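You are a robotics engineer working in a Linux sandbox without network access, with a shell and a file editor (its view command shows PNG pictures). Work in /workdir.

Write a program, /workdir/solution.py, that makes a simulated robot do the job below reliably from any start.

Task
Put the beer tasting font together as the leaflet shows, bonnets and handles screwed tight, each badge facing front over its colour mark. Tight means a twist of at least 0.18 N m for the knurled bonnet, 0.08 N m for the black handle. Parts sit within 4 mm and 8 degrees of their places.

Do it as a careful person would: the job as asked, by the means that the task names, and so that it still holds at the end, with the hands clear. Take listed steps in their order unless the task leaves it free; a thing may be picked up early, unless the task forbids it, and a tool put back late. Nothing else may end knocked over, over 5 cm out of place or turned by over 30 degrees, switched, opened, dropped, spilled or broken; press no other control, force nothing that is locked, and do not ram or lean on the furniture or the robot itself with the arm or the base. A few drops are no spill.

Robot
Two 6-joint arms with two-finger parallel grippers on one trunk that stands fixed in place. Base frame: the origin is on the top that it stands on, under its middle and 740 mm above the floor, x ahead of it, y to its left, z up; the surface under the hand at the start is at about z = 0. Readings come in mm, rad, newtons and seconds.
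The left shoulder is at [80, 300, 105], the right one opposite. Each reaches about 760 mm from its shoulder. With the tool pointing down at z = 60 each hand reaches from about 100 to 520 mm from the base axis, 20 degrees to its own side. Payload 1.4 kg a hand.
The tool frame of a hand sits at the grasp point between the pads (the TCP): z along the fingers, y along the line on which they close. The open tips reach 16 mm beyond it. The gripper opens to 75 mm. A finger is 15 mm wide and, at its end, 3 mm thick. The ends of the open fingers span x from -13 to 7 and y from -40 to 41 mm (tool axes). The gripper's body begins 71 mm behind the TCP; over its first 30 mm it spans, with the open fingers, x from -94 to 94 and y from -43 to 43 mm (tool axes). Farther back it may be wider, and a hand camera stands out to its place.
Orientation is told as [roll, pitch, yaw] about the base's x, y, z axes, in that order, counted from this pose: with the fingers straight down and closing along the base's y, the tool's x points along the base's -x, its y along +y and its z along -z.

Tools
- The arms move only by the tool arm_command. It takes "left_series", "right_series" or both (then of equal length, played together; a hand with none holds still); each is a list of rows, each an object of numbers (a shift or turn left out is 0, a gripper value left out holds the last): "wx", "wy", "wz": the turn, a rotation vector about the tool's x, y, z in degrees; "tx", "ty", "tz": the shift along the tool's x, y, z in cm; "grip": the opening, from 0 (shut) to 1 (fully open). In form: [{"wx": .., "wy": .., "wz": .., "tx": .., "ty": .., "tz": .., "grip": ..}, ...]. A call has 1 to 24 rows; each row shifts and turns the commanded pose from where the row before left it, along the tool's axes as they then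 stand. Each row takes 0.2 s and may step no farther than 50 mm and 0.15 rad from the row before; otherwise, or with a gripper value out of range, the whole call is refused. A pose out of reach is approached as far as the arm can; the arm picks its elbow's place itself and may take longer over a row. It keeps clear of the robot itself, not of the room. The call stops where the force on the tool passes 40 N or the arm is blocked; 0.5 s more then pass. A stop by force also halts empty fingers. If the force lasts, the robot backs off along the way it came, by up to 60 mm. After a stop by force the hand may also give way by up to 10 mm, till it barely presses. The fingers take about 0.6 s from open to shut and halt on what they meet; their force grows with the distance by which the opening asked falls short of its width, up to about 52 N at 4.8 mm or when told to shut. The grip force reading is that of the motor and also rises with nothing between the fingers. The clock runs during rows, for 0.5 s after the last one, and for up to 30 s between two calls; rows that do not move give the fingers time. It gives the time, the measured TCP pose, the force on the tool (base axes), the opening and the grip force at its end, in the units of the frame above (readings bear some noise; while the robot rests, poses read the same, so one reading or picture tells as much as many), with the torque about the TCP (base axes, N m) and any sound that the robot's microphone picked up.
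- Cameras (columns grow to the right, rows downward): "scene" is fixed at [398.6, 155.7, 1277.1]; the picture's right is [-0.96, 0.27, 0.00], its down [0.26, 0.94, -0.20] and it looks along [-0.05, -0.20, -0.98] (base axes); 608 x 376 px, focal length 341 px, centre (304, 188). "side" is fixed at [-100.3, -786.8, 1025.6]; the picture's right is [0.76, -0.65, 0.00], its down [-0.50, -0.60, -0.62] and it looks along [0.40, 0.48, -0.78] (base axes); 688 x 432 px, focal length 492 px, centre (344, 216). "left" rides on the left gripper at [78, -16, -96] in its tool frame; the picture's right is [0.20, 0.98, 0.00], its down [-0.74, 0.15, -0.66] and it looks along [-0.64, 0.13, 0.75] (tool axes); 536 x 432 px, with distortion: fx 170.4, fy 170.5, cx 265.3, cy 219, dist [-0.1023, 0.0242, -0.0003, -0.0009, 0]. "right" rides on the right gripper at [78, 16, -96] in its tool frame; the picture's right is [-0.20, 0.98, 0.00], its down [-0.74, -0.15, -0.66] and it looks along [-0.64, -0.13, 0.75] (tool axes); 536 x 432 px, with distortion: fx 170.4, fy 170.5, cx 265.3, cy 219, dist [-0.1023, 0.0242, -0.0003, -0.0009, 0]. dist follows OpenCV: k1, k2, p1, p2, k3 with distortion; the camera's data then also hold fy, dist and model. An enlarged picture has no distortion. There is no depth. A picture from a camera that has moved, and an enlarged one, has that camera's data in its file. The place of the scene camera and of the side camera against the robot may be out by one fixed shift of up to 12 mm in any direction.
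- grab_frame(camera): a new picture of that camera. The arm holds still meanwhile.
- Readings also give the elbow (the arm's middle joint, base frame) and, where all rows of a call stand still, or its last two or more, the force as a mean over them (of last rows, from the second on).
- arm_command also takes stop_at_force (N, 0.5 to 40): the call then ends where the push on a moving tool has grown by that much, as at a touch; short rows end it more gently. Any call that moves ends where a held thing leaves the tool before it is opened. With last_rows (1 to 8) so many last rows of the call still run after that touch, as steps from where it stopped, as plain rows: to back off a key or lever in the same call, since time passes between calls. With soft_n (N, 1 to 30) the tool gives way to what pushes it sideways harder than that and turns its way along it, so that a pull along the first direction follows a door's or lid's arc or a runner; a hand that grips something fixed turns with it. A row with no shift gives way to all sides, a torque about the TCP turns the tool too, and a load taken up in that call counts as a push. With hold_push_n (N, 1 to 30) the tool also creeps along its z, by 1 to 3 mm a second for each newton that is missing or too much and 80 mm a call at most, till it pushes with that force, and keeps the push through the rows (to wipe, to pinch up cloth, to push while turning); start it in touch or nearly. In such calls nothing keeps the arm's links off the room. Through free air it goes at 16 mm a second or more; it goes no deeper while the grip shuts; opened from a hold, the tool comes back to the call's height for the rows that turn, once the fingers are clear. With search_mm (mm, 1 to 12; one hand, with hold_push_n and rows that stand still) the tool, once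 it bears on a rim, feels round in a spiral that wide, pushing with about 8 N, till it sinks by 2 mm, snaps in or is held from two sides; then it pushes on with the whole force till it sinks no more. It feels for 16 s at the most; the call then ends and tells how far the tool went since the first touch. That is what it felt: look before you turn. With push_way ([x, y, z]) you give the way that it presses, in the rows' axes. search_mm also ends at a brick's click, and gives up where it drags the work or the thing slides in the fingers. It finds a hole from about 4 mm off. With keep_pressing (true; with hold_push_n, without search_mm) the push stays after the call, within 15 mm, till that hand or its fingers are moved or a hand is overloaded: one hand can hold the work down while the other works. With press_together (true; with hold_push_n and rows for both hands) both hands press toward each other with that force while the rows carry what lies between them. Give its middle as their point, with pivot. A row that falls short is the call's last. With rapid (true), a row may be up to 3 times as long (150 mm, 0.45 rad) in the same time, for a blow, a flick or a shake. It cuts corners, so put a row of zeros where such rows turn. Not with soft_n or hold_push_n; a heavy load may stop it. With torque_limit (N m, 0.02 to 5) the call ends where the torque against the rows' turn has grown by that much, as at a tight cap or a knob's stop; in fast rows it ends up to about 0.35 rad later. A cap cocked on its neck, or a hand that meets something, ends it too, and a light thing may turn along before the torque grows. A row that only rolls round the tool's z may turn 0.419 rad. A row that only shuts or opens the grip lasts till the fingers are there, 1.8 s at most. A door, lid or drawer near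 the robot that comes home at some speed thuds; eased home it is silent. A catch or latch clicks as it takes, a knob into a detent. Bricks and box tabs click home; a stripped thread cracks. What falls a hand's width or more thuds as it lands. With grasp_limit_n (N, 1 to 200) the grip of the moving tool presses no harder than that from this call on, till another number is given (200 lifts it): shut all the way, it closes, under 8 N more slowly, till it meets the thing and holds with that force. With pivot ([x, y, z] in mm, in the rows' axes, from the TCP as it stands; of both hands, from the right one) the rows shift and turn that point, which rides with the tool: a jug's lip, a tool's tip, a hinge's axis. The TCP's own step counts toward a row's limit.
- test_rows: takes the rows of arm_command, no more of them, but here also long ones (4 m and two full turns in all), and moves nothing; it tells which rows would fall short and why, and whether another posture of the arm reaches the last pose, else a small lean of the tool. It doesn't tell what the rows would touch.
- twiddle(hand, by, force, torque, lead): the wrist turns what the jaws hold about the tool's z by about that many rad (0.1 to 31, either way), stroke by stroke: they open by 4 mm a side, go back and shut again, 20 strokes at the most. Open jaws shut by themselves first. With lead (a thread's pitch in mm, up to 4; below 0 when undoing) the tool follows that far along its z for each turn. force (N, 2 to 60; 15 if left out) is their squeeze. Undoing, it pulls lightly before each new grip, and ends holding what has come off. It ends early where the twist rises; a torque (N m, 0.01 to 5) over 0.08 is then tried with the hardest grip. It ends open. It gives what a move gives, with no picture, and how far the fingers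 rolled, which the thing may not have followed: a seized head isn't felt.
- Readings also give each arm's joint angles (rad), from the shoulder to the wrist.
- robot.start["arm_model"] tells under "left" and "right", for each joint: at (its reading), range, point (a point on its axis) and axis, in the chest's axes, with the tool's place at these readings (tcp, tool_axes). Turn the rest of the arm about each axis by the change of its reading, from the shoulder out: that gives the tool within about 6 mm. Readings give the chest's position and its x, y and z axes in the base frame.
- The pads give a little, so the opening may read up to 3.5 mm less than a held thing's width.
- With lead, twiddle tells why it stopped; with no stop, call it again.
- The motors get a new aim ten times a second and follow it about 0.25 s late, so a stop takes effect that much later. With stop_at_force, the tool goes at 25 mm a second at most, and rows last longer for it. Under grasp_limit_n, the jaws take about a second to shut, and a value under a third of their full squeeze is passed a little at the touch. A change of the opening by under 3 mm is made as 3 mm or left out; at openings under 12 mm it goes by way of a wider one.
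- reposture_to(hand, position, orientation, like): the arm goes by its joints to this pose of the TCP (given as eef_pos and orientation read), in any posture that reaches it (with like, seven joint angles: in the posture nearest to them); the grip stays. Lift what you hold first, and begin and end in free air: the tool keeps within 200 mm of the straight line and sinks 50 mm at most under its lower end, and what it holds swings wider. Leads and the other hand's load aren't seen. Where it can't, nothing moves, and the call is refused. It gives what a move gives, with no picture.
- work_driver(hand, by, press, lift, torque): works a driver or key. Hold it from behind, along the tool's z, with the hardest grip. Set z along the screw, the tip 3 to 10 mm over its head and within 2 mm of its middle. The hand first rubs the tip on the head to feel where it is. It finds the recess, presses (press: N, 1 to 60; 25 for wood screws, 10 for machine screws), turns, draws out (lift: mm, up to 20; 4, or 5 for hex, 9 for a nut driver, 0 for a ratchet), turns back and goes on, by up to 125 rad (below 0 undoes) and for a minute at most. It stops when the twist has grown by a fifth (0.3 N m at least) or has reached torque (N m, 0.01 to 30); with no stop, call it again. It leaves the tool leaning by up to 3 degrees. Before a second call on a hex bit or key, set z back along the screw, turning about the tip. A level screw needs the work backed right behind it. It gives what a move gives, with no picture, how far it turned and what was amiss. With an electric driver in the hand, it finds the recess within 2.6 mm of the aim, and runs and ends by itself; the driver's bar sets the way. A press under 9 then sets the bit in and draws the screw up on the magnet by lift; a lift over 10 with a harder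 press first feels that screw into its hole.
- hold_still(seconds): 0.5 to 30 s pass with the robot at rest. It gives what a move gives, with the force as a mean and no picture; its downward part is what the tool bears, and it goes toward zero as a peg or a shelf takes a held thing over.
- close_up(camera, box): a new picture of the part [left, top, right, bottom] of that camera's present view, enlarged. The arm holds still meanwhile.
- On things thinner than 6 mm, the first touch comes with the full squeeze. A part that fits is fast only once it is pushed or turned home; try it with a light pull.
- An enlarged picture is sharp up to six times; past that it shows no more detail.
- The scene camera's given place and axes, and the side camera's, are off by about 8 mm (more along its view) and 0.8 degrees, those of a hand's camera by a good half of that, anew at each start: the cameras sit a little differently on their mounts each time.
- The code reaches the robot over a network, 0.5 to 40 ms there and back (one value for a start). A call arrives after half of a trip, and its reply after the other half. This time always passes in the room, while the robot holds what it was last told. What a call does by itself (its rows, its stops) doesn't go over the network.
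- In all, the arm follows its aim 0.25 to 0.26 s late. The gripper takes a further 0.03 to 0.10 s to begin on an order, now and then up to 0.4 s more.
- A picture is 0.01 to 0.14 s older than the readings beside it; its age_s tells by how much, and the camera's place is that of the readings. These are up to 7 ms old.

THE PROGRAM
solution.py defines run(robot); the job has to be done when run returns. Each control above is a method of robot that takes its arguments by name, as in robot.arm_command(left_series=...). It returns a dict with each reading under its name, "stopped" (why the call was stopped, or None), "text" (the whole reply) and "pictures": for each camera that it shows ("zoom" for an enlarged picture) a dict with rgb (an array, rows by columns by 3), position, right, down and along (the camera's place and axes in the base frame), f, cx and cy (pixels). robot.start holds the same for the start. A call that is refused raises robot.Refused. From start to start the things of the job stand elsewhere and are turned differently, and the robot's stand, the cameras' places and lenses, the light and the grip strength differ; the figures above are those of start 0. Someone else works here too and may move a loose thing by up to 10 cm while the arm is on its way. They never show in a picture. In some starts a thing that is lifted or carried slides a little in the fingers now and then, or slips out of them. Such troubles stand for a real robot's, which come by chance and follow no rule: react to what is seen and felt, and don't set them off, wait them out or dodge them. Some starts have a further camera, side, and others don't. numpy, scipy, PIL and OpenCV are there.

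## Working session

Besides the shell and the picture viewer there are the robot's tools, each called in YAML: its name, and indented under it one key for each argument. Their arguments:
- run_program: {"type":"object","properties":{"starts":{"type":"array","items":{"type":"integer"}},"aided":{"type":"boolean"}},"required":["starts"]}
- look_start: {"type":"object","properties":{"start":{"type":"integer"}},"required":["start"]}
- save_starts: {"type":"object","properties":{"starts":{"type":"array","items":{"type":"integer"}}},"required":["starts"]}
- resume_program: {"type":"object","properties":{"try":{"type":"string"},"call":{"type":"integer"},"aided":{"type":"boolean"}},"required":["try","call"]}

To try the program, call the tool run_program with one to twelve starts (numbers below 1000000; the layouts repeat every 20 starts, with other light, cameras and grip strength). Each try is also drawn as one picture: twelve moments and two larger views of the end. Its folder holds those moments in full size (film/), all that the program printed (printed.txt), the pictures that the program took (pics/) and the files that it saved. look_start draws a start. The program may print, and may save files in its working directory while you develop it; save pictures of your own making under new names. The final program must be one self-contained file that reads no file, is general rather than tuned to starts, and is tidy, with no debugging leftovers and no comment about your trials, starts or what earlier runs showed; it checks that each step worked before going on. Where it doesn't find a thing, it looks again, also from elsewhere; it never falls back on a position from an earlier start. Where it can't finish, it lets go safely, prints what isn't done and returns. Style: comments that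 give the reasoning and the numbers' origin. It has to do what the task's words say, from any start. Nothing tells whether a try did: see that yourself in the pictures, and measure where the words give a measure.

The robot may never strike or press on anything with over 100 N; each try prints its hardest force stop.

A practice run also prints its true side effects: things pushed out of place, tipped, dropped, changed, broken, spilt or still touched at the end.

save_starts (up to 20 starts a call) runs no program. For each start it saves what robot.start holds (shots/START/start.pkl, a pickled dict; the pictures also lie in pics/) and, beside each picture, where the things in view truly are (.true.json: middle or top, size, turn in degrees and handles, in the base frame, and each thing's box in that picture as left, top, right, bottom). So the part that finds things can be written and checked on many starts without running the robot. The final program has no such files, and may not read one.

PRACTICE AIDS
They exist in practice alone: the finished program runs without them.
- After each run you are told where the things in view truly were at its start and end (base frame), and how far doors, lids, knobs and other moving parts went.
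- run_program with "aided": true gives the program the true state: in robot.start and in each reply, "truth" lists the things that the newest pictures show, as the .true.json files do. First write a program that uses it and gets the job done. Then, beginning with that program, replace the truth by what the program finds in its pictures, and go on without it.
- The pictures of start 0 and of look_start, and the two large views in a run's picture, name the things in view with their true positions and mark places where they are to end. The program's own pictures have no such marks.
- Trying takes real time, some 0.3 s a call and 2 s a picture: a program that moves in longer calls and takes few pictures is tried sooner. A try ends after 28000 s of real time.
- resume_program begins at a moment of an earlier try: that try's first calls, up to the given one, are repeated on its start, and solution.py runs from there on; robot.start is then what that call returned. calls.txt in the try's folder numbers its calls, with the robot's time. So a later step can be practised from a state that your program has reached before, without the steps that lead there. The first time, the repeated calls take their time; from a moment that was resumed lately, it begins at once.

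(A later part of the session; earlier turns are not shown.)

View /workdir/runs/050_start149/film.png

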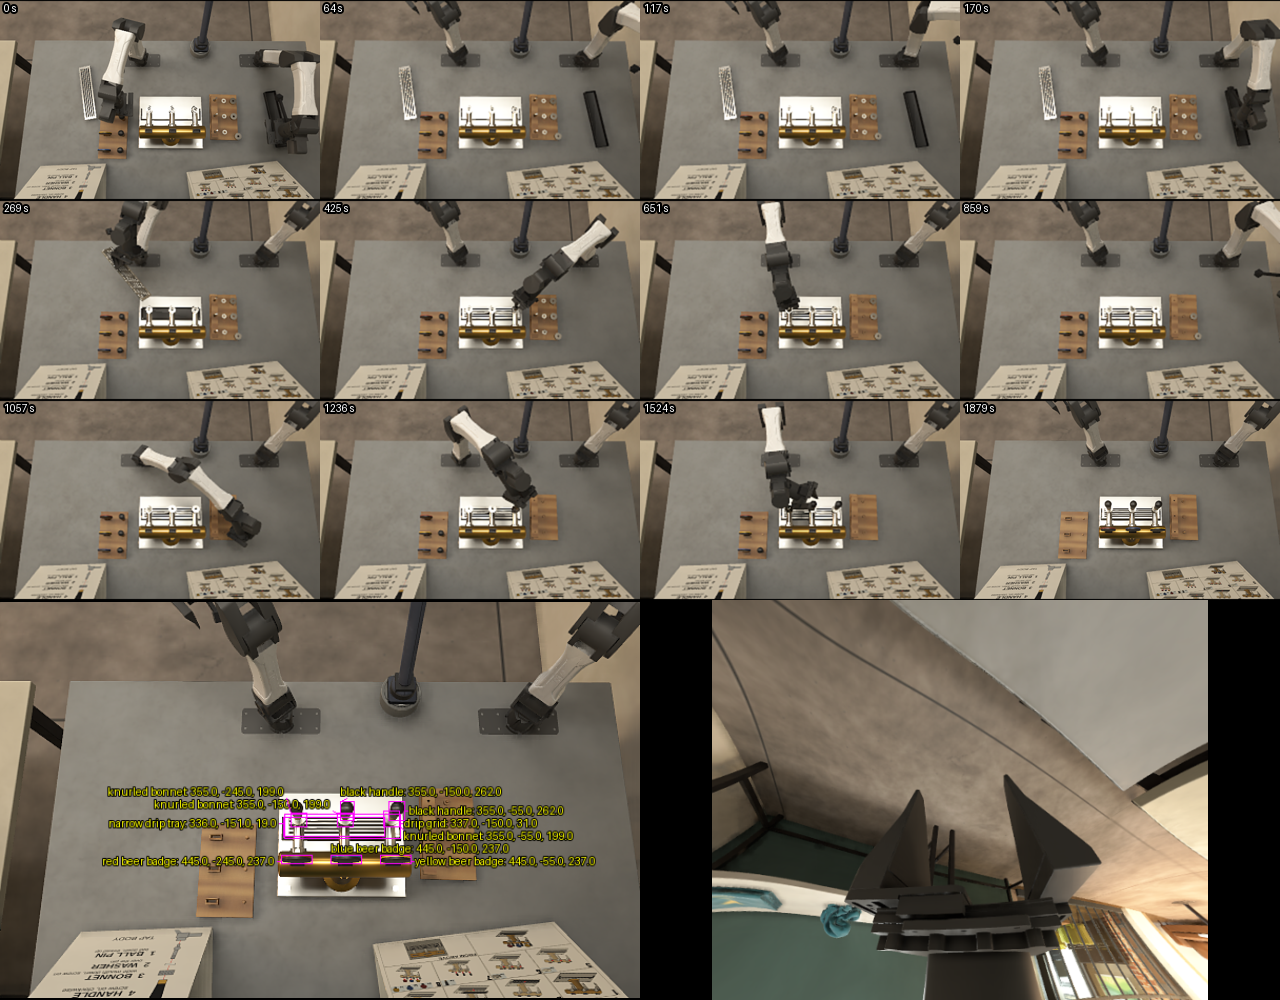

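View /workdir/runs/050_start131/film.png

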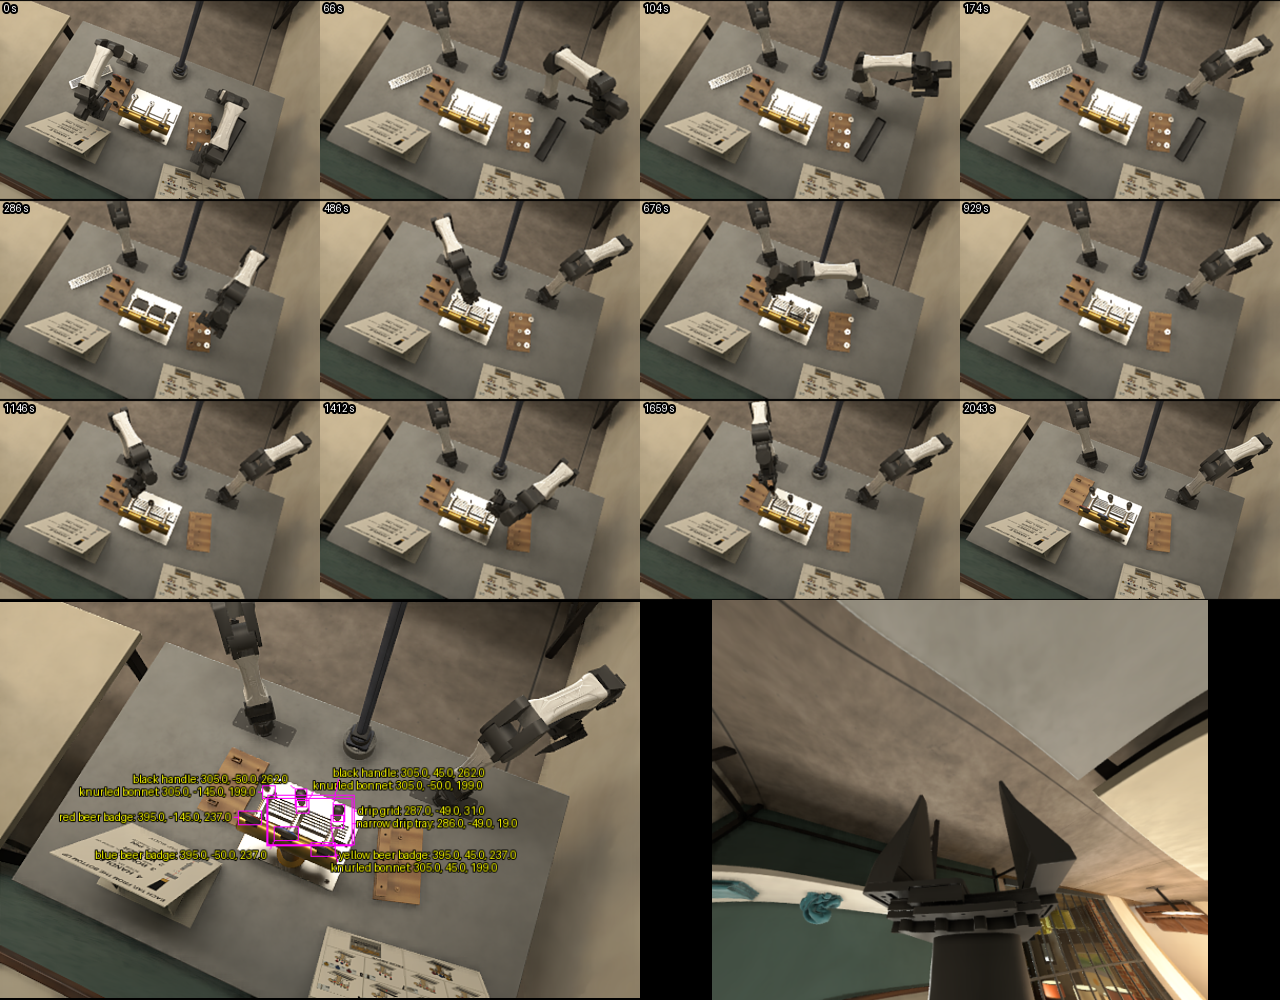

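run_program:
  starts: [150,151,152,153,154,155,156,157,158,159,160,161]

```text
start 150: the program ran to its end; ended at 2041 s after 1306 calls; force stops 0; side effects: none; picture: runs/052_start150/film.png
truly, at the start (base frame, mm): ball pin middle [301.0, 118.0, 43.0], turned -88.0 degrees; nylon washer middle [300.0, 163.0, 21.0], turned -88.0 degrees; yellow beer badge middle [316.0, -378.0, 48.0], turned -89.0 degrees; ball pin middle [376.0, 121.0, 43.0], turned -88.0 degrees; nylon washer middle [375.0, 166.0, 21.0], turned -88.0 degrees; blue beer badge middle [391.0, -377.0, 48.0], turned -89.0 degrees; ball pin middle [451.0, 123.0, 43.0], turned -88.0 degrees; nylon washer middle [450.0, 168.0, 21.0], turned -88.0 degrees; red beer badge middle [241.0, -379.0, 48.0], turned -89.0 degrees; narrow drip tray middle [318.0, 346.0, 11.0], turned 169.0 degrees; drip grid middle [360.0, -538.0, 7.0], turned 176.0 degrees; knurled bonnet middle [299.0, 207.0, 18.0], turned -88.0 degrees; black handle middle [240.0, -306.0, 48.0], turned -89.0 degrees; knurled bonnet middle [358.0, 227.0, 18.0], turned 3.0 degrees; black handle middle [315.0, -305.0, 48.0], turned -89.0 degrees; knurled bonnet middle [448.0, 212.0, 18.0], turned -88.0 degrees
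truly, at the end (base frame, mm): ball pin middle [305.0, -5.0, 205.0], turned -90.0 degrees; nylon washer middle [306.0, -5.0, 200.0], turned -91.0 degrees; yellow beer badge middle [395.0, -5.0, 237.0], turned -89.0 degrees; ball pin middle [305.0, -100.0, 205.0], turned -120.0 degrees; blue beer badge middle [393.0, -100.0, 237.0], turned -90.0 degrees; ball pin middle [305.0, -195.0, 205.0], turned -75.0 degrees; red beer badge middle [395.0, -195.0, 237.0], turned -90.0 degrees; narrow drip tray middle [286.0, -99.0, 19.0], turned 90.0 degrees; drip grid middle [287.0, -99.0, 31.0], turned -90.0 degrees; knurled bonnet middle [305.0, -100.0, 199.0], turned -132.0 degrees; black handle middle [305.0, -5.0, 262.0], turned -55.0 degrees; knurled bonnet middle [305.0, -5.0, 199.0], turned -41.0 degrees; black handle middle [305.0, -195.0, 262.0], turned -40.0 degrees; knurled bonnet middle [305.0, -195.0, 199.0], turned 165.0 degrees; black handle middle [305.0, -100.0, 262.0], turned -26.0 degrees; handle board middle [315.0, -350.0, 13.0], turned -89.0 degrees
The font is put together.

start 151: the program ran to its end; ended at 2147 s after 1384 calls; force stops 0; side effects: none; picture: runs/052_start151/film.png
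truly, at the start (base frame, mm): ball pin middle [242.0, 177.0, 43.0], turned -74.0 degrees; nylon washer middle [229.0, 221.0, 21.0], turned -74.0 degrees; yellow beer badge middle [277.0, -326.0, 48.0], turned -91.0 degrees; ball pin middle [314.0, 199.0, 43.0], turned -74.0 degrees; nylon washer middle [301.0, 242.0, 21.0], turned -74.0 degrees; blue beer badge middle [352.0, -327.0, 48.0], turned -91.0 degrees; ball pin middle [385.0, 220.0, 43.0], turned -74.0 degrees; nylon washer middle [373.0, 263.0, 21.0], turned -74.0 degrees; red beer badge middle [203.0, -324.0, 48.0], turned -91.0 degrees; narrow drip tray middle [270.0, 418.0, 11.0], turned -11.0 degrees; drip grid middle [247.0, -489.0, 7.0], turned 139.0 degrees; knurled bonnet middle [213.0, 278.0, 18.0], turned -118.0 degrees; black handle middle [204.0, -251.0, 48.0], turned -91.0 degrees; knurled bonnet middle [288.0, 284.0, 18.0], turned -74.0 degrees; black handle middle [279.0, -253.0, 48.0], turned -91.0 degrees; knurled bonnet middle [360.0, 305.0, 18.0], turned -74.0 degrees
truly, at the end (base frame, mm): ball pin middle [305.0, -145.0, 205.0], turned -120.0 degrees; yellow beer badge middle [395.0, 45.0, 237.0], turned -90.0 degrees; ball pin middle [305.0, -50.0, 205.0], turned -90.0 degrees; blue beer badge middle [395.0, -50.0, 237.0], turned -90.0 degrees; ball pin middle [305.0, 45.0, 205.0], turned -105.0 degrees; red beer badge middle [395.0, -145.0, 237.0], turned -90.0 degrees; narrow drip tray middle [286.0, -50.0, 19.0], turned -90.0 degrees; drip grid middle [287.0, -49.0, 31.0], turned -90.0 degrees; knurled bonnet middle [305.0, 45.0, 199.0], turned -146.0 degrees; black handle middle [305.0, 45.0, 262.0], turned -55.0 degrees; knurled bonnet middle [305.0, -145.0, 199.0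], turned -158.0 degrees; black handle middle [305.0, -50.0, 262.0], turned -56.0 degrees; knurled bonnet middle [305.0, -50.0, 199.0], turned -149.0 degrees; black handle middle [305.0, -145.0, 262.0], turned -56.0 degrees
Trying again, as the fingers missed the bonnet.
The font is put together.

start 152: the program ran to its end; ended at 1998 s after 1274 calls; force stops 0; side effects: none; picture: runs/052_start152/film.png
truly, at the start (base frame, mm): ball pin middle [281.0, 54.0, 43.0], turned -92.0 degrees; nylon washer middle [283.0, 99.0, 21.0], turned -92.0 degrees; yellow beer badge middle [382.0, -412.0, 48.0], turned -90.0 degrees; ball pin middle [356.0, 51.0, 43.0], turned -92.0 degrees; nylon washer middle [358.0, 96.0, 21.0], turned -92.0 degrees; blue beer badge middle [457.0, -412.0, 48.0], turned -90.0 degrees; ball pin middle [431.0, 48.0, 43.0], turned -92.0 degrees; nylon washer middle [433.0, 93.0, 21.0], turned -92.0 degrees; red beer badge middle [307.0, -411.0, 48.0], turned -90.0 degrees; narrow drip tray middle [358.0, 243.0, 11.0], turned -177.0 degrees; drip grid middle [280.0, -543.0, 7.0], turned -3.0 degrees; knurled bonnet middle [285.0, 143.0, 18.0], turned -92.0 degrees; black handle middle [303.0, -323.0, 22.0], turned 3.0 degrees; knurled bonnet middle [360.0, 140.0, 18.0], turned -92.0 degrees; black handle middle [383.0, -339.0, 48.0], turned -90.0 degrees; knurled bonnet middle [434.0, 137.0, 18.0], turned -92.0 degrees
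truly, at the end (base frame, mm): ball pin middle [355.0, -150.0, 205.0], turned -121.0 degrees; yellow beer badge middle [445.0, -55.0, 237.0], turned -91.0 degrees; ball pin middle [355.0, -245.0, 205.0], turned -120.0 degrees; nylon washer middle [355.0, -150.0, 200.0], turned -130.0 degrees; blue beer badge middle [443.0, -150.0, 237.0], turned -90.0 degrees; ball pin middle [355.0, -55.0, 205.0], turned -100.0 degrees; nylon washer middle [355.0, -245.0, 200.0], turned -95.0 degrees; red beer badge middle [445.0, -245.0, 237.0], turned -90.0 degrees; narrow drip tray middle [333.0, -149.0, 19.0], turned 91.0 degrees; drip grid middle [334.0, -150.0, 31.0], turned 91.0 degrees; knurled bonnet middle [355.0, -55.0, 199.0], turned -115.0 degrees; black handle middle [355.0, -245.0, 262.0], turned -114.0 degrees; knurled bonnet middle [355.0, -150.0, 199.0], turned -133.0 degrees; black handle middle [355.0, -55.0, 262.0], turned -43.0 degrees; knurled bonnet middle [355.0, -245.0, 199.0], turned -116.0 degrees; black handle middle [355.0, -150.0, 262.0], turned -131.0 degrees
Trying again, as the fingers missed the washer.
Trying again, as the fingers missed the washer.
The font is put together.

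start 153: the program ran to its end; ended at 2612 s after 1668 calls; force stops 0; side effects: none; picture: runs/052_start153/film.png
truly, at the start (base frame, mm): ball pin middle [188.0, 182.0, 43.0], turned -101.0 degrees; nylon washer middle [197.0, 226.0, 21.0], turned -101.0 degrees; yellow beer badge middle [388.0, -327.0, 48.0], turned -94.0 degrees; ball pin middle [262.0, 167.0, 43.0], turned -101.0 degrees; nylon washer middle [271.0, 211.0, 21.0], turned -101.0 degrees; blue beer badge middle [463.0, -333.0, 48.0], turned -94.0 degrees; ball pin middle [335.0, 152.0, 43.0], turned -101.0 degrees; nylon washer middle [344.0, 197.0, 21.0], turned -101.0 degrees; red beer badge middle [314.0, -322.0, 48.0], turned -94.0 degrees; narrow drip tray middle [265.0, 435.0, 11.0], turned -21.0 degrees; drip grid middle [384.0, -499.0, 7.0], turned -177.0 degrees; knurled bonnet middle [206.0, 269.0, 18.0], turned -101.0 degrees; black handle middle [319.0, -249.0, 48.0], turned -94.0 degrees; knurled bonnet middle [279.0, 255.0, 18.0], turned -101.0 degrees; black handle middle [384.0, -221.0, 12.0], turned 85.0 degrees; knurled bonnet middle [353.0, 240.0, 18.0], turned -101.0 degrees
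truly, at the end (base frame, mm): yellow beer badge middle [388.0, -327.0, 48.0], turned -94.0 degrees; ball pin middle [409.0, -11.0, 14.0], turned -20.0 degrees; nylon washer middle [355.0, 45.0, 200.0], turned -114.0 degrees; blue beer badge middle [463.0, -333.0, 48.0], turned -94.0 degrees; ball pin middle [355.0, -50.0, 205.0], turned -120.0 degrees; red beer badge middle [313.0, -322.0, 48.0], turned -94.0 degrees; narrow drip tray middle [335.0, -50.0, 19.0], turned -90.0 degrees; drip grid middle [336.0, -51.0, 31.0], turned -90.0 degrees; knurled bonnet middle [355.0, -50.0, 199.0], turned -163.0 degrees; black handle middle [355.0, 45.0, 262.0], turned -70.0 degrees; knurled bonnet middle [355.0, 45.0, 199.0], turned -133.0 degrees; black handle middle [384.0, -221.0, 12.0], turned 85.0 degrees; knurled bonnet middle [355.0, -145.0, 199.0], turned -148.0 degrees; black handle middle [355.0, -50.0, 262.0], turned -39.0 degrees
Trying again, as the pin does not go in.
Trying again, as the pin does not go in.
Trying again, as the pin does not go in.
Trying again, as the pin does not go in.
Trying again, as the bonnet slipped out of the fingers.
Trying again, as the right hand has bumped into something.
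Trying again, as the handle cannot be taken this way.
Trying again, as no arm can bring the handle to its place.
Trying again, as the handle cannot be taken this way.
Trying again, as no arm can bring the handle to its place.
Trying again, as the handle cannot be taken this way.
Trying again, as no arm can bring the handle to its place.
Stopped, as no arm can bring the handle to its place. Not done: the handles, the badges

start 154: the program ran to its end; ended at 2188 s after 1440 calls; force stops 0; side effects: none; picture: runs/052_start154/film.png
truly, at the start (base frame, mm): ball pin middle [338.0, 43.0, 43.0], turned -90.0 degrees; nylon washer middle [338.0, 88.0, 21.0], turned -90.0 degrees; yellow beer badge middle [401.0, -417.0, 48.0], turned -90.0 degrees; ball pin middle [413.0, 43.0, 43.0], turned -90.0 degrees; nylon washer middle [413.0, 88.0, 21.0], turned -90.0 degrees; blue beer badge middle [476.0, -418.0, 48.0], turned -90.0 degrees; ball pin middle [488.0, 43.0, 43.0], turned -90.0 degrees; nylon washer middle [488.0, 88.0, 21.0], turned -90.0 degrees; red beer badge middle [326.0, -417.0, 48.0], turned -90.0 degrees; narrow drip tray middle [406.0, 352.0, 11.0], turned 41.0 degrees; drip grid middle [371.0, -605.0, 7.0], turned -170.0 degrees; knurled bonnet middle [338.0, 132.0, 18.0], turned -90.0 degrees; black handle middle [219.0, -381.0, 12.0], turned -158.0 degrees; knurled bonnet middle [413.0, 132.0, 18.0], turned -90.0 degrees; black handle middle [401.0, -344.0, 48.0], turned -90.0 degrees; knurled bonnet middle [488.0, 132.0, 18.0], turned -90.0 degrees
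truly, at the end (base frame, mm): ball pin middle [355.0, -55.0, 205.0], turned -104.0 degrees; yellow beer badge middle [445.0, -55.0, 237.0], turned -90.0 degrees; ball pin middle [355.0, -150.0, 205.0], turned -120.0 degrees; nylon washer middle [355.0, -150.0, 200.0], turned -90.0 degrees; blue beer badge middle [445.0, -150.0, 237.0], turned -90.0 degrees; ball pin middle [355.0, -245.0, 205.0], turned -59.0 degrees; nylon washer middle [356.0, -245.0, 200.0], turned -76.0 degrees; red beer badge middle [445.0, -245.0, 237.0], turned -90.0 degrees; narrow drip tray middle [336.0, -149.0, 19.0], turned -90.0 degrees; drip grid middle [337.0, -147.0, 31.0], turned -90.0 degrees; knurled bonnet middle [355.0, -55.0, 199.0], turned -134.0 degrees; black handle middle [355.0, -150.0, 262.0], turned 148.0 degrees; knurled bonnet middle [355.0, -150.0, 199.0], turned -115.0 degrees; black handle middle [355.0, -55.0, 262.0], turned -41.0 degrees; knurled bonnet middle [355.0, -245.0, 199.0], turned -101.0 degrees; black handle middle [355.0, -245.0, 262.0], turned -93.0 degrees
Trying again, as the handle slipped out of the fingers.
Trying again, as the handle cannot be taken this way.
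Trying again, as the handle cannot be brought over its place.
Trying again, as the handle cannot be brought over its place.
Trying again, as the handle cannot be brought over its place.
Trying again, as the handle does not go in.
The font is put together.

start 155: the program ran to its end; ended at 1989 s after 1273 calls; force stops 0; side effects: none; picture: runs/052_start155/film.png
truly, at the start (base frame, mm): ball pin middle [305.0, 194.0, 43.0], turned -88.0 degrees; nylon washer middle [303.0, 239.0, 21.0], turned -88.0 degrees; yellow beer badge middle [380.0, -278.0, 48.0], turned -90.0 degrees; ball pin middle [380.0, 196.0, 43.0], turned -88.0 degrees; nylon washer middle [378.0, 241.0, 21.0], turned -88.0 degrees; blue beer badge middle [455.0, -278.0, 48.0], turned -90.0 degrees; ball pin middle [455.0, 199.0, 43.0], turned -88.0 degrees; nylon washer middle [453.0, 244.0, 21.0], turned -88.0 degrees; red beer badge middle [305.0, -278.0, 48.0], turned -90.0 degrees; narrow drip tray middle [405.0, 455.0, 11.0], turned -148.0 degrees; drip grid middle [375.0, -438.0, 7.0], turned 149.0 degrees; knurled bonnet middle [302.0, 283.0, 18.0], turned -88.0 degrees; black handle middle [305.0, -205.0, 48.0], turned -90.0 degrees; knurled bonnet middle [377.0, 285.0, 18.0], turned -88.0 degrees; black handle middle [362.0, -183.0, 22.0], turned 47.0 degrees; knurled bonnet middle [452.0, 288.0, 18.0], turned -88.0 degrees
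truly, at the end (base frame, mm): ball pin middle [355.0, 0.0, 205.0], turned -106.0 degrees; yellow beer badge middle [445.0, 95.0, 237.0], turned -90.0 degrees; ball pin middle [355.0, 95.0, 205.0], turned -106.0 degrees; blue beer badge middle [445.0, 0.0, 237.0], turned -90.0 degrees; ball pin middle [355.0, -95.0, 205.0], turned -135.0 degrees; red beer badge middle [445.0, -95.0, 237.0], turned -90.0 degrees; narrow drip tray middle [336.0, -1.0, 19.0], turned 90.0 degrees; drip grid middle [337.0, -2.0, 31.0], turned -90.0 degrees; knurled bonnet middle [355.0, 0.0, 199.0], turned -139.0 degrees; black handle middle [355.0, 95.0, 262.0], turned -6.0 degrees; knurled bonnet middle [355.0, 95.0, 199.0], turned -134.0 degrees; black handle middle [355.0, -95.0, 262.0], turned 86.0 degrees; knurled bonnet middle [355.0, -95.0, 199.0], turned -132.0 degrees; black handle middle [355.0, 0.0, 262.0], turned -40.0 degrees
The font is put together.

start 156: the program ran to its end; ended at 1481 s after 855 calls; force stops 0; side effects: none; picture: runs/052_start156/film.png
truly, at the start (base frame, mm): ball pin middle [279.0, 139.0, 43.0], turned -83.0 degrees; nylon washer middle [273.0, 184.0, 21.0], turned -83.0 degrees; yellow beer badge middle [282.0, -330.0, 48.0], turned -98.0 degrees; ball pin middle [353.0, 149.0, 43.0], turned -83.0 degrees; nylon washer middle [348.0, 194.0, 21.0], turned -83.0 degrees; blue beer badge middle [356.0, -341.0, 48.0], turned -98.0 degrees; ball pin middle [428.0, 158.0, 43.0], turned -83.0 degrees; nylon washer middle [422.0, 203.0, 21.0], turned -83.0 degrees; red beer badge middle [207.0, -319.0, 48.0], turned -98.0 degrees; narrow drip tray middle [346.0, 384.0, 11.0], turned -164.0 degrees; drip grid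 middle [268.0, -433.0, 7.0], turned -1.0 degrees; knurled bonnet middle [268.0, 228.0, 18.0], turned -83.0 degrees; black handle middle [218.0, -247.0, 48.0], turned -98.0 degrees; knurled bonnet middle [342.0, 237.0, 18.0], turned -83.0 degrees; black handle middle [292.0, -258.0, 48.0], turned -98.0 degrees; knurled bonnet middle [417.0, 247.0, 18.0], turned -83.0 degrees
truly, at the end (base frame, mm): ball pin middle [355.0, 45.0, 205.0], turned -72.0 degrees; yellow beer badge middle [282.0, -330.0, 48.0], turned -98.0 degrees; ball pin middle [355.0, -50.0, 205.0], turned -90.0 degrees; blue beer badge middle [356.0, -341.0, 48.0], turned -98.0 degrees; ball pin middle [355.0, -146.0, 205.0], turned -75.0 degrees; nylon washer middle [355.0, -147.0, 201.0], turned -104.0 degrees; red beer badge middle [207.0, -319.0, 48.0], turned -98.0 degrees; narrow drip tray middle [336.0, -50.0, 19.0], turned 90.0 degrees; drip grid middle [337.0, -49.0, 31.0], turned 90.0 degrees; knurled bonnet middle [355.0, 45.0, 199.0], turned -114.0 degrees; black handle middle [218.0, -247.0, 48.0], turned -98.0 degrees; knurled bonnet middle [119.0, 274.0, 16.0], turned 170.0 degrees; black handle middle [292.0, -258.0, 48.0], turned -98.0 degrees; knurled bonnet middle [355.0, -50.0, 199.0], turned -127.0 degrees; black handle middle [366.0, -268.0, 48.0], turned -98.0 degrees
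Trying again, as the bonnet slipped out of the fingers.
Trying again, as the bonnet is not where it was.
Trying again, as no arm can bring the bonnet to its place.
Trying again, as no arm can bring the bonnet to its place.
Stopped, as no arm can bring the bonnet to its place. Not done: the bonnets, the handles, the badges

start 157: the program ran to its end; ended at 1982 s after 1288 calls; force stops 0; side effects: none; picture: runs/052_start157/film.png
truly, at the start (base frame, mm): ball pin middle [284.0, 46.0, 43.0], turned -91.0 degrees; nylon washer middle [285.0, 91.0, 21.0], turned -91.0 degrees; yellow beer badge middle [345.0, -420.0, 48.0], turned -88.0 degrees; ball pin middle [359.0, 45.0, 43.0], turned -91.0 degrees; nylon washer middle [360.0, 90.0, 21.0], turned -91.0 degrees; blue beer badge middle [420.0, -418.0, 48.0], turned -88.0 degrees; ball pin middle [434.0, 44.0, 43.0], turned -91.0 degrees; nylon washer middle [435.0, 89.0, 21.0], turned -91.0 degrees; red beer badge middle [270.0, -422.0, 48.0], turned -88.0 degrees; narrow drip tray middle [259.0, 275.0, 11.0], turned 168.0 degrees; drip grid middle [284.0, -538.0, 7.0], turned 2.0 degrees; knurled bonnet middle [286.0, 151.0, 18.0], turned -53.0 degrees; black handle middle [284.0, -339.0, 22.0], turned -138.0 degrees; knurled bonnet middle [360.0, 134.0, 18.0], turned -91.0 degrees; black handle middle [345.0, -327.0, 21.0], turned -149.0 degrees; knurled bonnet middle [435.0, 133.0, 18.0], turned -91.0 degrees
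truly, at the end (base frame, mm): ball pin middle [355.0, -55.0, 205.0], turned -105.0 degrees; yellow beer badge middle [445.0, -55.0, 237.0], turned -90.0 degrees; ball pin middle [355.0, -150.0, 205.0], turned -105.0 degrees; blue beer badge middle [445.0, -150.0, 237.0], turned -90.0 degrees; ball pin middle [355.0, -245.0, 205.0], turned -74.0 degrees; red beer badge middle [445.0, -245.0, 237.0], turned -90.0 degrees; narrow drip tray middle [336.0, -150.0, 19.0], turned 90.0 degrees; drip grid middle [337.0, -151.0, 31.0], turned 90.0 degrees; knurled bonnet middle [355.0, -55.0, 199.0], turned -84.0 degrees; black handle middle [355.0, -150.0, 262.0], turned -118.0 degrees; knurled bonnet middle [355.0, -150.0, 199.0], turned -127.0 degrees; black handle middle [355.0, -245.0, 262.0], turned -179.0 degrees; knurled bonnet middle [355.0, -245.0, 199.0], turned -135.0 degrees; black handle middle [355.0, -55.0, 262.0], turned -28.0 degrees
The font is put together.

start 158: the program ran to its end; ended at 2134 s after 1317 calls; force stops 0; side effects: none; picture: runs/052_start158/film.png
truly, at the start (base frame, mm): ball pin middle [161.0, 152.0, 43.0], turned -105.0 degrees; nylon washer middle [173.0, 196.0, 21.0], turned -105.0 degrees; yellow beer badge middle [323.0, -388.0, 48.0], turned -92.0 degrees; ball pin middle [234.0, 133.0, 43.0], turned -105.0 degrees; nylon washer middle [245.0, 177.0, 21.0], turned -105.0 degrees; blue beer badge middle [398.0, -391.0, 48.0], turned -92.0 degrees; ball pin middle [306.0, 114.0, 43.0], turned -105.0 degrees; nylon washer middle [318.0, 158.0, 21.0], turned -105.0 degrees; red beer badge middle [248.0, -385.0, 48.0], turned -92.0 degrees; narrow drip tray middle [276.0, 374.0, 11.0], turned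 -172.0 degrees; drip grid middle [272.0, -523.0, 7.0], turned -10.0 degrees; knurled bonnet middle [184.0, 238.0, 18.0], turned -105.0 degrees; black handle middle [251.0, -312.0, 48.0], turned -92.0 degrees; knurled bonnet middle [271.0, 219.0, 18.0], turned 157.0 degrees; black handle middle [339.0, -299.0, 21.0], turned 48.0 degrees; knurled bonnet middle [329.0, 200.0, 18.0], turned -105.0 degrees
truly, at the end (base frame, mm): ball pin middle [255.0, -100.0, 205.0], turned -135.0 degrees; nylon washer middle [255.0, -195.0, 200.0], turned -167.0 degrees; yellow beer badge middle [345.0, -5.0, 237.0], turned -90.0 degrees; blue beer badge middle [345.0, -100.0, 237.0], turned -90.0 degrees; ball pin middle [255.0, -195.0, 205.0], turned -105.0 degrees; red beer badge middle [345.0, -195.0, 237.0], turned -90.0 degrees; narrow drip tray middle [236.0, -100.0, 19.0], turned 90.0 degrees; drip grid middle [237.0, -100.0, 31.0], turned 90.0 degrees; knurled bonnet middle [255.0, -5.0, 199.0], turned -128.0 degrees; black handle middle [255.0, -100.0, 262.0], turned -99.0 degrees; knurled bonnet middle [255.0, -195.0, 199.0], turned 113.0 degrees; black handle middle [255.0, -195.0, 262.0], turned 173.0 degrees; knurled bonnet middle [255.0, -100.0, 199.0], turned -159.0 degrees; black handle middle [255.0, -5.0, 262.0], turned -11.0 degrees
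Trying again, as the fingers missed the handle.
The font is put together.

start 159: the program ran to its end; ended at 2306 s after 1437 calls; force stops 0; side effects: none; picture: runs/052_start159/film.png
truly, at the start (base frame, mm): ball pin middle [240.0, 120.0, 43.0], turned -100.0 degrees; nylon washer middle [248.0, 164.0, 21.0], turned -100.0 degrees; yellow beer badge middle [386.0, -392.0, 48.0], turned -73.0 degrees; ball pin middle [314.0, 107.0, 43.0], turned -100.0 degrees; nylon washer middle [321.0, 151.0, 21.0], turned -100.0 degrees; blue beer badge middle [458.0, -369.0, 48.0], turned -73.0 degrees; ball pin middle [387.0, 94.0, 43.0], turned -100.0 degrees; nylon washer middle [395.0, 138.0, 21.0], turned -100.0 degrees; red beer badge middle [314.0, -415.0, 48.0], turned -73.0 degrees; narrow drip tray middle [308.0, 321.0, 11.0], turned -14.0 degrees; drip grid middle [404.0, -564.0, 7.0], turned -161.0 degrees; knurled bonnet middle [255.0, 208.0, 18.0], turned -100.0 degrees; black handle middle [293.0, -345.0, 48.0], turned -73.0 degrees; knurled bonnet middle [329.0, 195.0, 18.0], turned -100.0 degrees; black handle middle [364.0, -322.0, 48.0], turned -73.0 degrees; knurled bonnet middle [403.0, 182.0, 18.0], turned -100.0 degrees
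truly, at the end (base frame, mm): yellow beer badge middle [445.0, -5.0, 237.0], turned -89.0 degrees; ball pin middle [355.0, -100.0, 205.0], turned -120.0 degrees; blue beer badge middle [445.0, -100.0, 237.0], turned -90.0 degrees; ball pin middle [355.0, -195.0, 205.0], turned -120.0 degrees; red beer badge middle [445.0, -195.0, 237.0], turned -90.0 degrees; narrow drip tray middle [336.0, -100.0, 19.0], turned -90.0 degrees; drip grid middle [337.0, -99.0, 31.0], turned -90.0 degrees; knurled bonnet middle [355.0, -5.0, 199.0], turned -132.0 degrees; black handle middle [355.0, -5.0, 262.0], turned -10.0 degrees; knurled bonnet middle [355.0, -195.0, 199.0], turned -163.0 degrees; black handle middle [355.0, -100.0, 262.0], turned -23.0 degrees; knurled bonnet middle [355.0, -100.0, 199.0], turned -132.0 degrees; black handle middle [355.0, -195.0, 262.0], turned -176.0 degrees
Trying again, as the blue badge is not where it was.
The font is put together.

start 160: the program ran to its end; ended at 2024 s after 1314 calls; force stops 0; side effects: none; picture: runs/052_start160/film.png
truly, at the start (base frame, mm): ball pin middle [359.0, 50.0, 43.0], turned -86.0 degrees; nylon washer middle [357.0, 95.0, 21.0], turned -86.0 degrees; yellow beer badge middle [338.0, -428.0, 48.0], turned -89.0 degrees; ball pin middle [434.0, 55.0, 43.0], turned -86.0 degrees; nylon washer middle [432.0, 100.0, 21.0], turned -86.0 degrees; blue beer badge middle [413.0, -427.0, 48.0], turned -89.0 degrees; ball pin middle [509.0, 60.0, 43.0], turned -86.0 degrees; nylon washer middle [506.0, 105.0, 21.0], turned -86.0 degrees; red beer badge middle [263.0, -429.0, 48.0], turned -89.0 degrees; narrow drip tray middle [361.0, 325.0, 11.0], turned 136.0 degrees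; drip grid middle [372.0, -618.0, 7.0], turned -114.0 degrees; knurled bonnet middle [354.0, 139.0, 18.0], turned -86.0 degrees; black handle middle [262.0, -356.0, 48.0], turned -89.0 degrees; knurled bonnet middle [411.0, 161.0, 18.0], turned -167.0 degrees; black handle middle [337.0, -355.0, 48.0], turned -89.0 degrees; knurled bonnet middle [504.0, 149.0, 18.0], turned -86.0 degrees
truly, at the end (base frame, mm): ball pin middle [355.0, -55.0, 205.0], turned -90.0 degrees; yellow beer badge middle [445.0, -55.0, 237.0], turned -89.0 degrees; ball pin middle [355.0, -150.0, 205.0], turned -121.0 degrees; blue beer badge middle [445.0, -150.0, 237.0], turned -90.0 degrees; ball pin middle [355.0, -245.0, 205.0], turned -60.0 degrees; red beer badge middle [443.0, -245.0, 237.0], turned -90.0 degrees; narrow drip tray middle [336.0, -149.0, 19.0], turned 90.0 degrees; drip grid middle [337.0, -150.0, 31.0], turned -90.0 degrees; knurled bonnet middle [355.0, -55.0, 199.0], turned -117.0 degrees; black handle middle [355.0, -150.0, 262.0], turned -70.0 degrees; knurled bonnet middle [355.0, -150.0, 199.0], turned 151.0 degrees; black handle middle [355.0, -55.0, 262.0], turned -26.0 degrees; knurled bonnet middle [355.0, -245.0, 199.0], turned -102.0 degrees; black handle middle [355.0, -245.0, 262.0], turned -73.0 degrees
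The font is put together.

start 161: the program ran to its end; ended at 2215 s after 1387 calls; force stops 0; side effects: none; picture: runs/052_start161/film.png
truly, at the start (base frame, mm): ball pin middle [278.0, 51.0, 43.0], turned -81.0 degrees; nylon washer middle [270.0, 96.0, 21.0], turned -81.0 degrees; yellow beer badge middle [331.0, -422.0, 48.0], turned -100.0 degrees; ball pin middle [352.0, 64.0, 43.0], turned -81.0 degrees; nylon washer middle [344.0, 108.0, 21.0], turned -81.0 degrees; blue beer badge middle [405.0, -435.0, 48.0], turned -100.0 degrees; ball pin middle [426.0, 76.0, 43.0], turned -81.0 degrees; nylon washer middle [418.0, 120.0, 21.0], turned -81.0 degrees; red beer badge middle [257.0, -409.0, 48.0], turned -100.0 degrees; narrow drip tray middle [319.0, 300.0, 11.0], turned 175.0 degrees; drip grid middle [340.0, -567.0, 7.0], turned 17.0 degrees; knurled bonnet middle [263.0, 139.0, 18.0], turned -81.0 degrees; black handle middle [270.0, -337.0, 48.0], turned -100.0 degrees; knurled bonnet middle [337.0, 170.0, 18.0], turned 17.0 degrees; black handle middle [344.0, -350.0, 48.0], turned -100.0 degrees; knurled bonnet middle [411.0, 164.0, 18.0], turned -81.0 degrees
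truly, at the end (base frame, mm): ball pin middle [355.0, -150.0, 205.0], turned -89.0 degrees; yellow beer badge middle [445.0, -55.0, 237.0], turned -90.0 degrees; ball pin middle [355.0, -55.0, 205.0], turned -90.0 degrees; blue beer badge middle [445.0, -150.0, 237.0], turned -90.0 degrees; ball pin middle [355.0, -245.0, 205.0], turned -102.0 degrees; red beer badge middle [445.0, -245.0, 237.0], turned -90.0 degrees; narrow drip tray middle [336.0, -149.0, 19.0], turned 90.0 degrees; drip grid middle [337.0, -148.0, 31.0], turned 90.0 degrees; knurled bonnet middle [355.0, -55.0, 199.0], turned -113.0 degrees; black handle middle [355.0, -55.0, 262.0], turned -72.0 degrees; knurled bonnet middle [355.0, -245.0, 199.0], turned -41.0 degrees; black handle middle [355.0, -150.0, 262.0], turned -54.0 degrees; knurled bonnet middle [355.0, -150.0, 199.0], turned -125.0 degrees; black handle middle [355.0, -245.0, 262.0], turned -152.0 degrees
Trying again, as the bonnet slipped out of the fingers.
Trying again, as the right hand has bumped into something.
Trying again, as the right hand has bumped into something.
Trying again, as the right hand has bumped into something.
Trying again, as the right hand has bumped into something.
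Trying again, as the right hand has bumped into something.
Trying again, as the right hand has bumped into something.
The font is put together.
```

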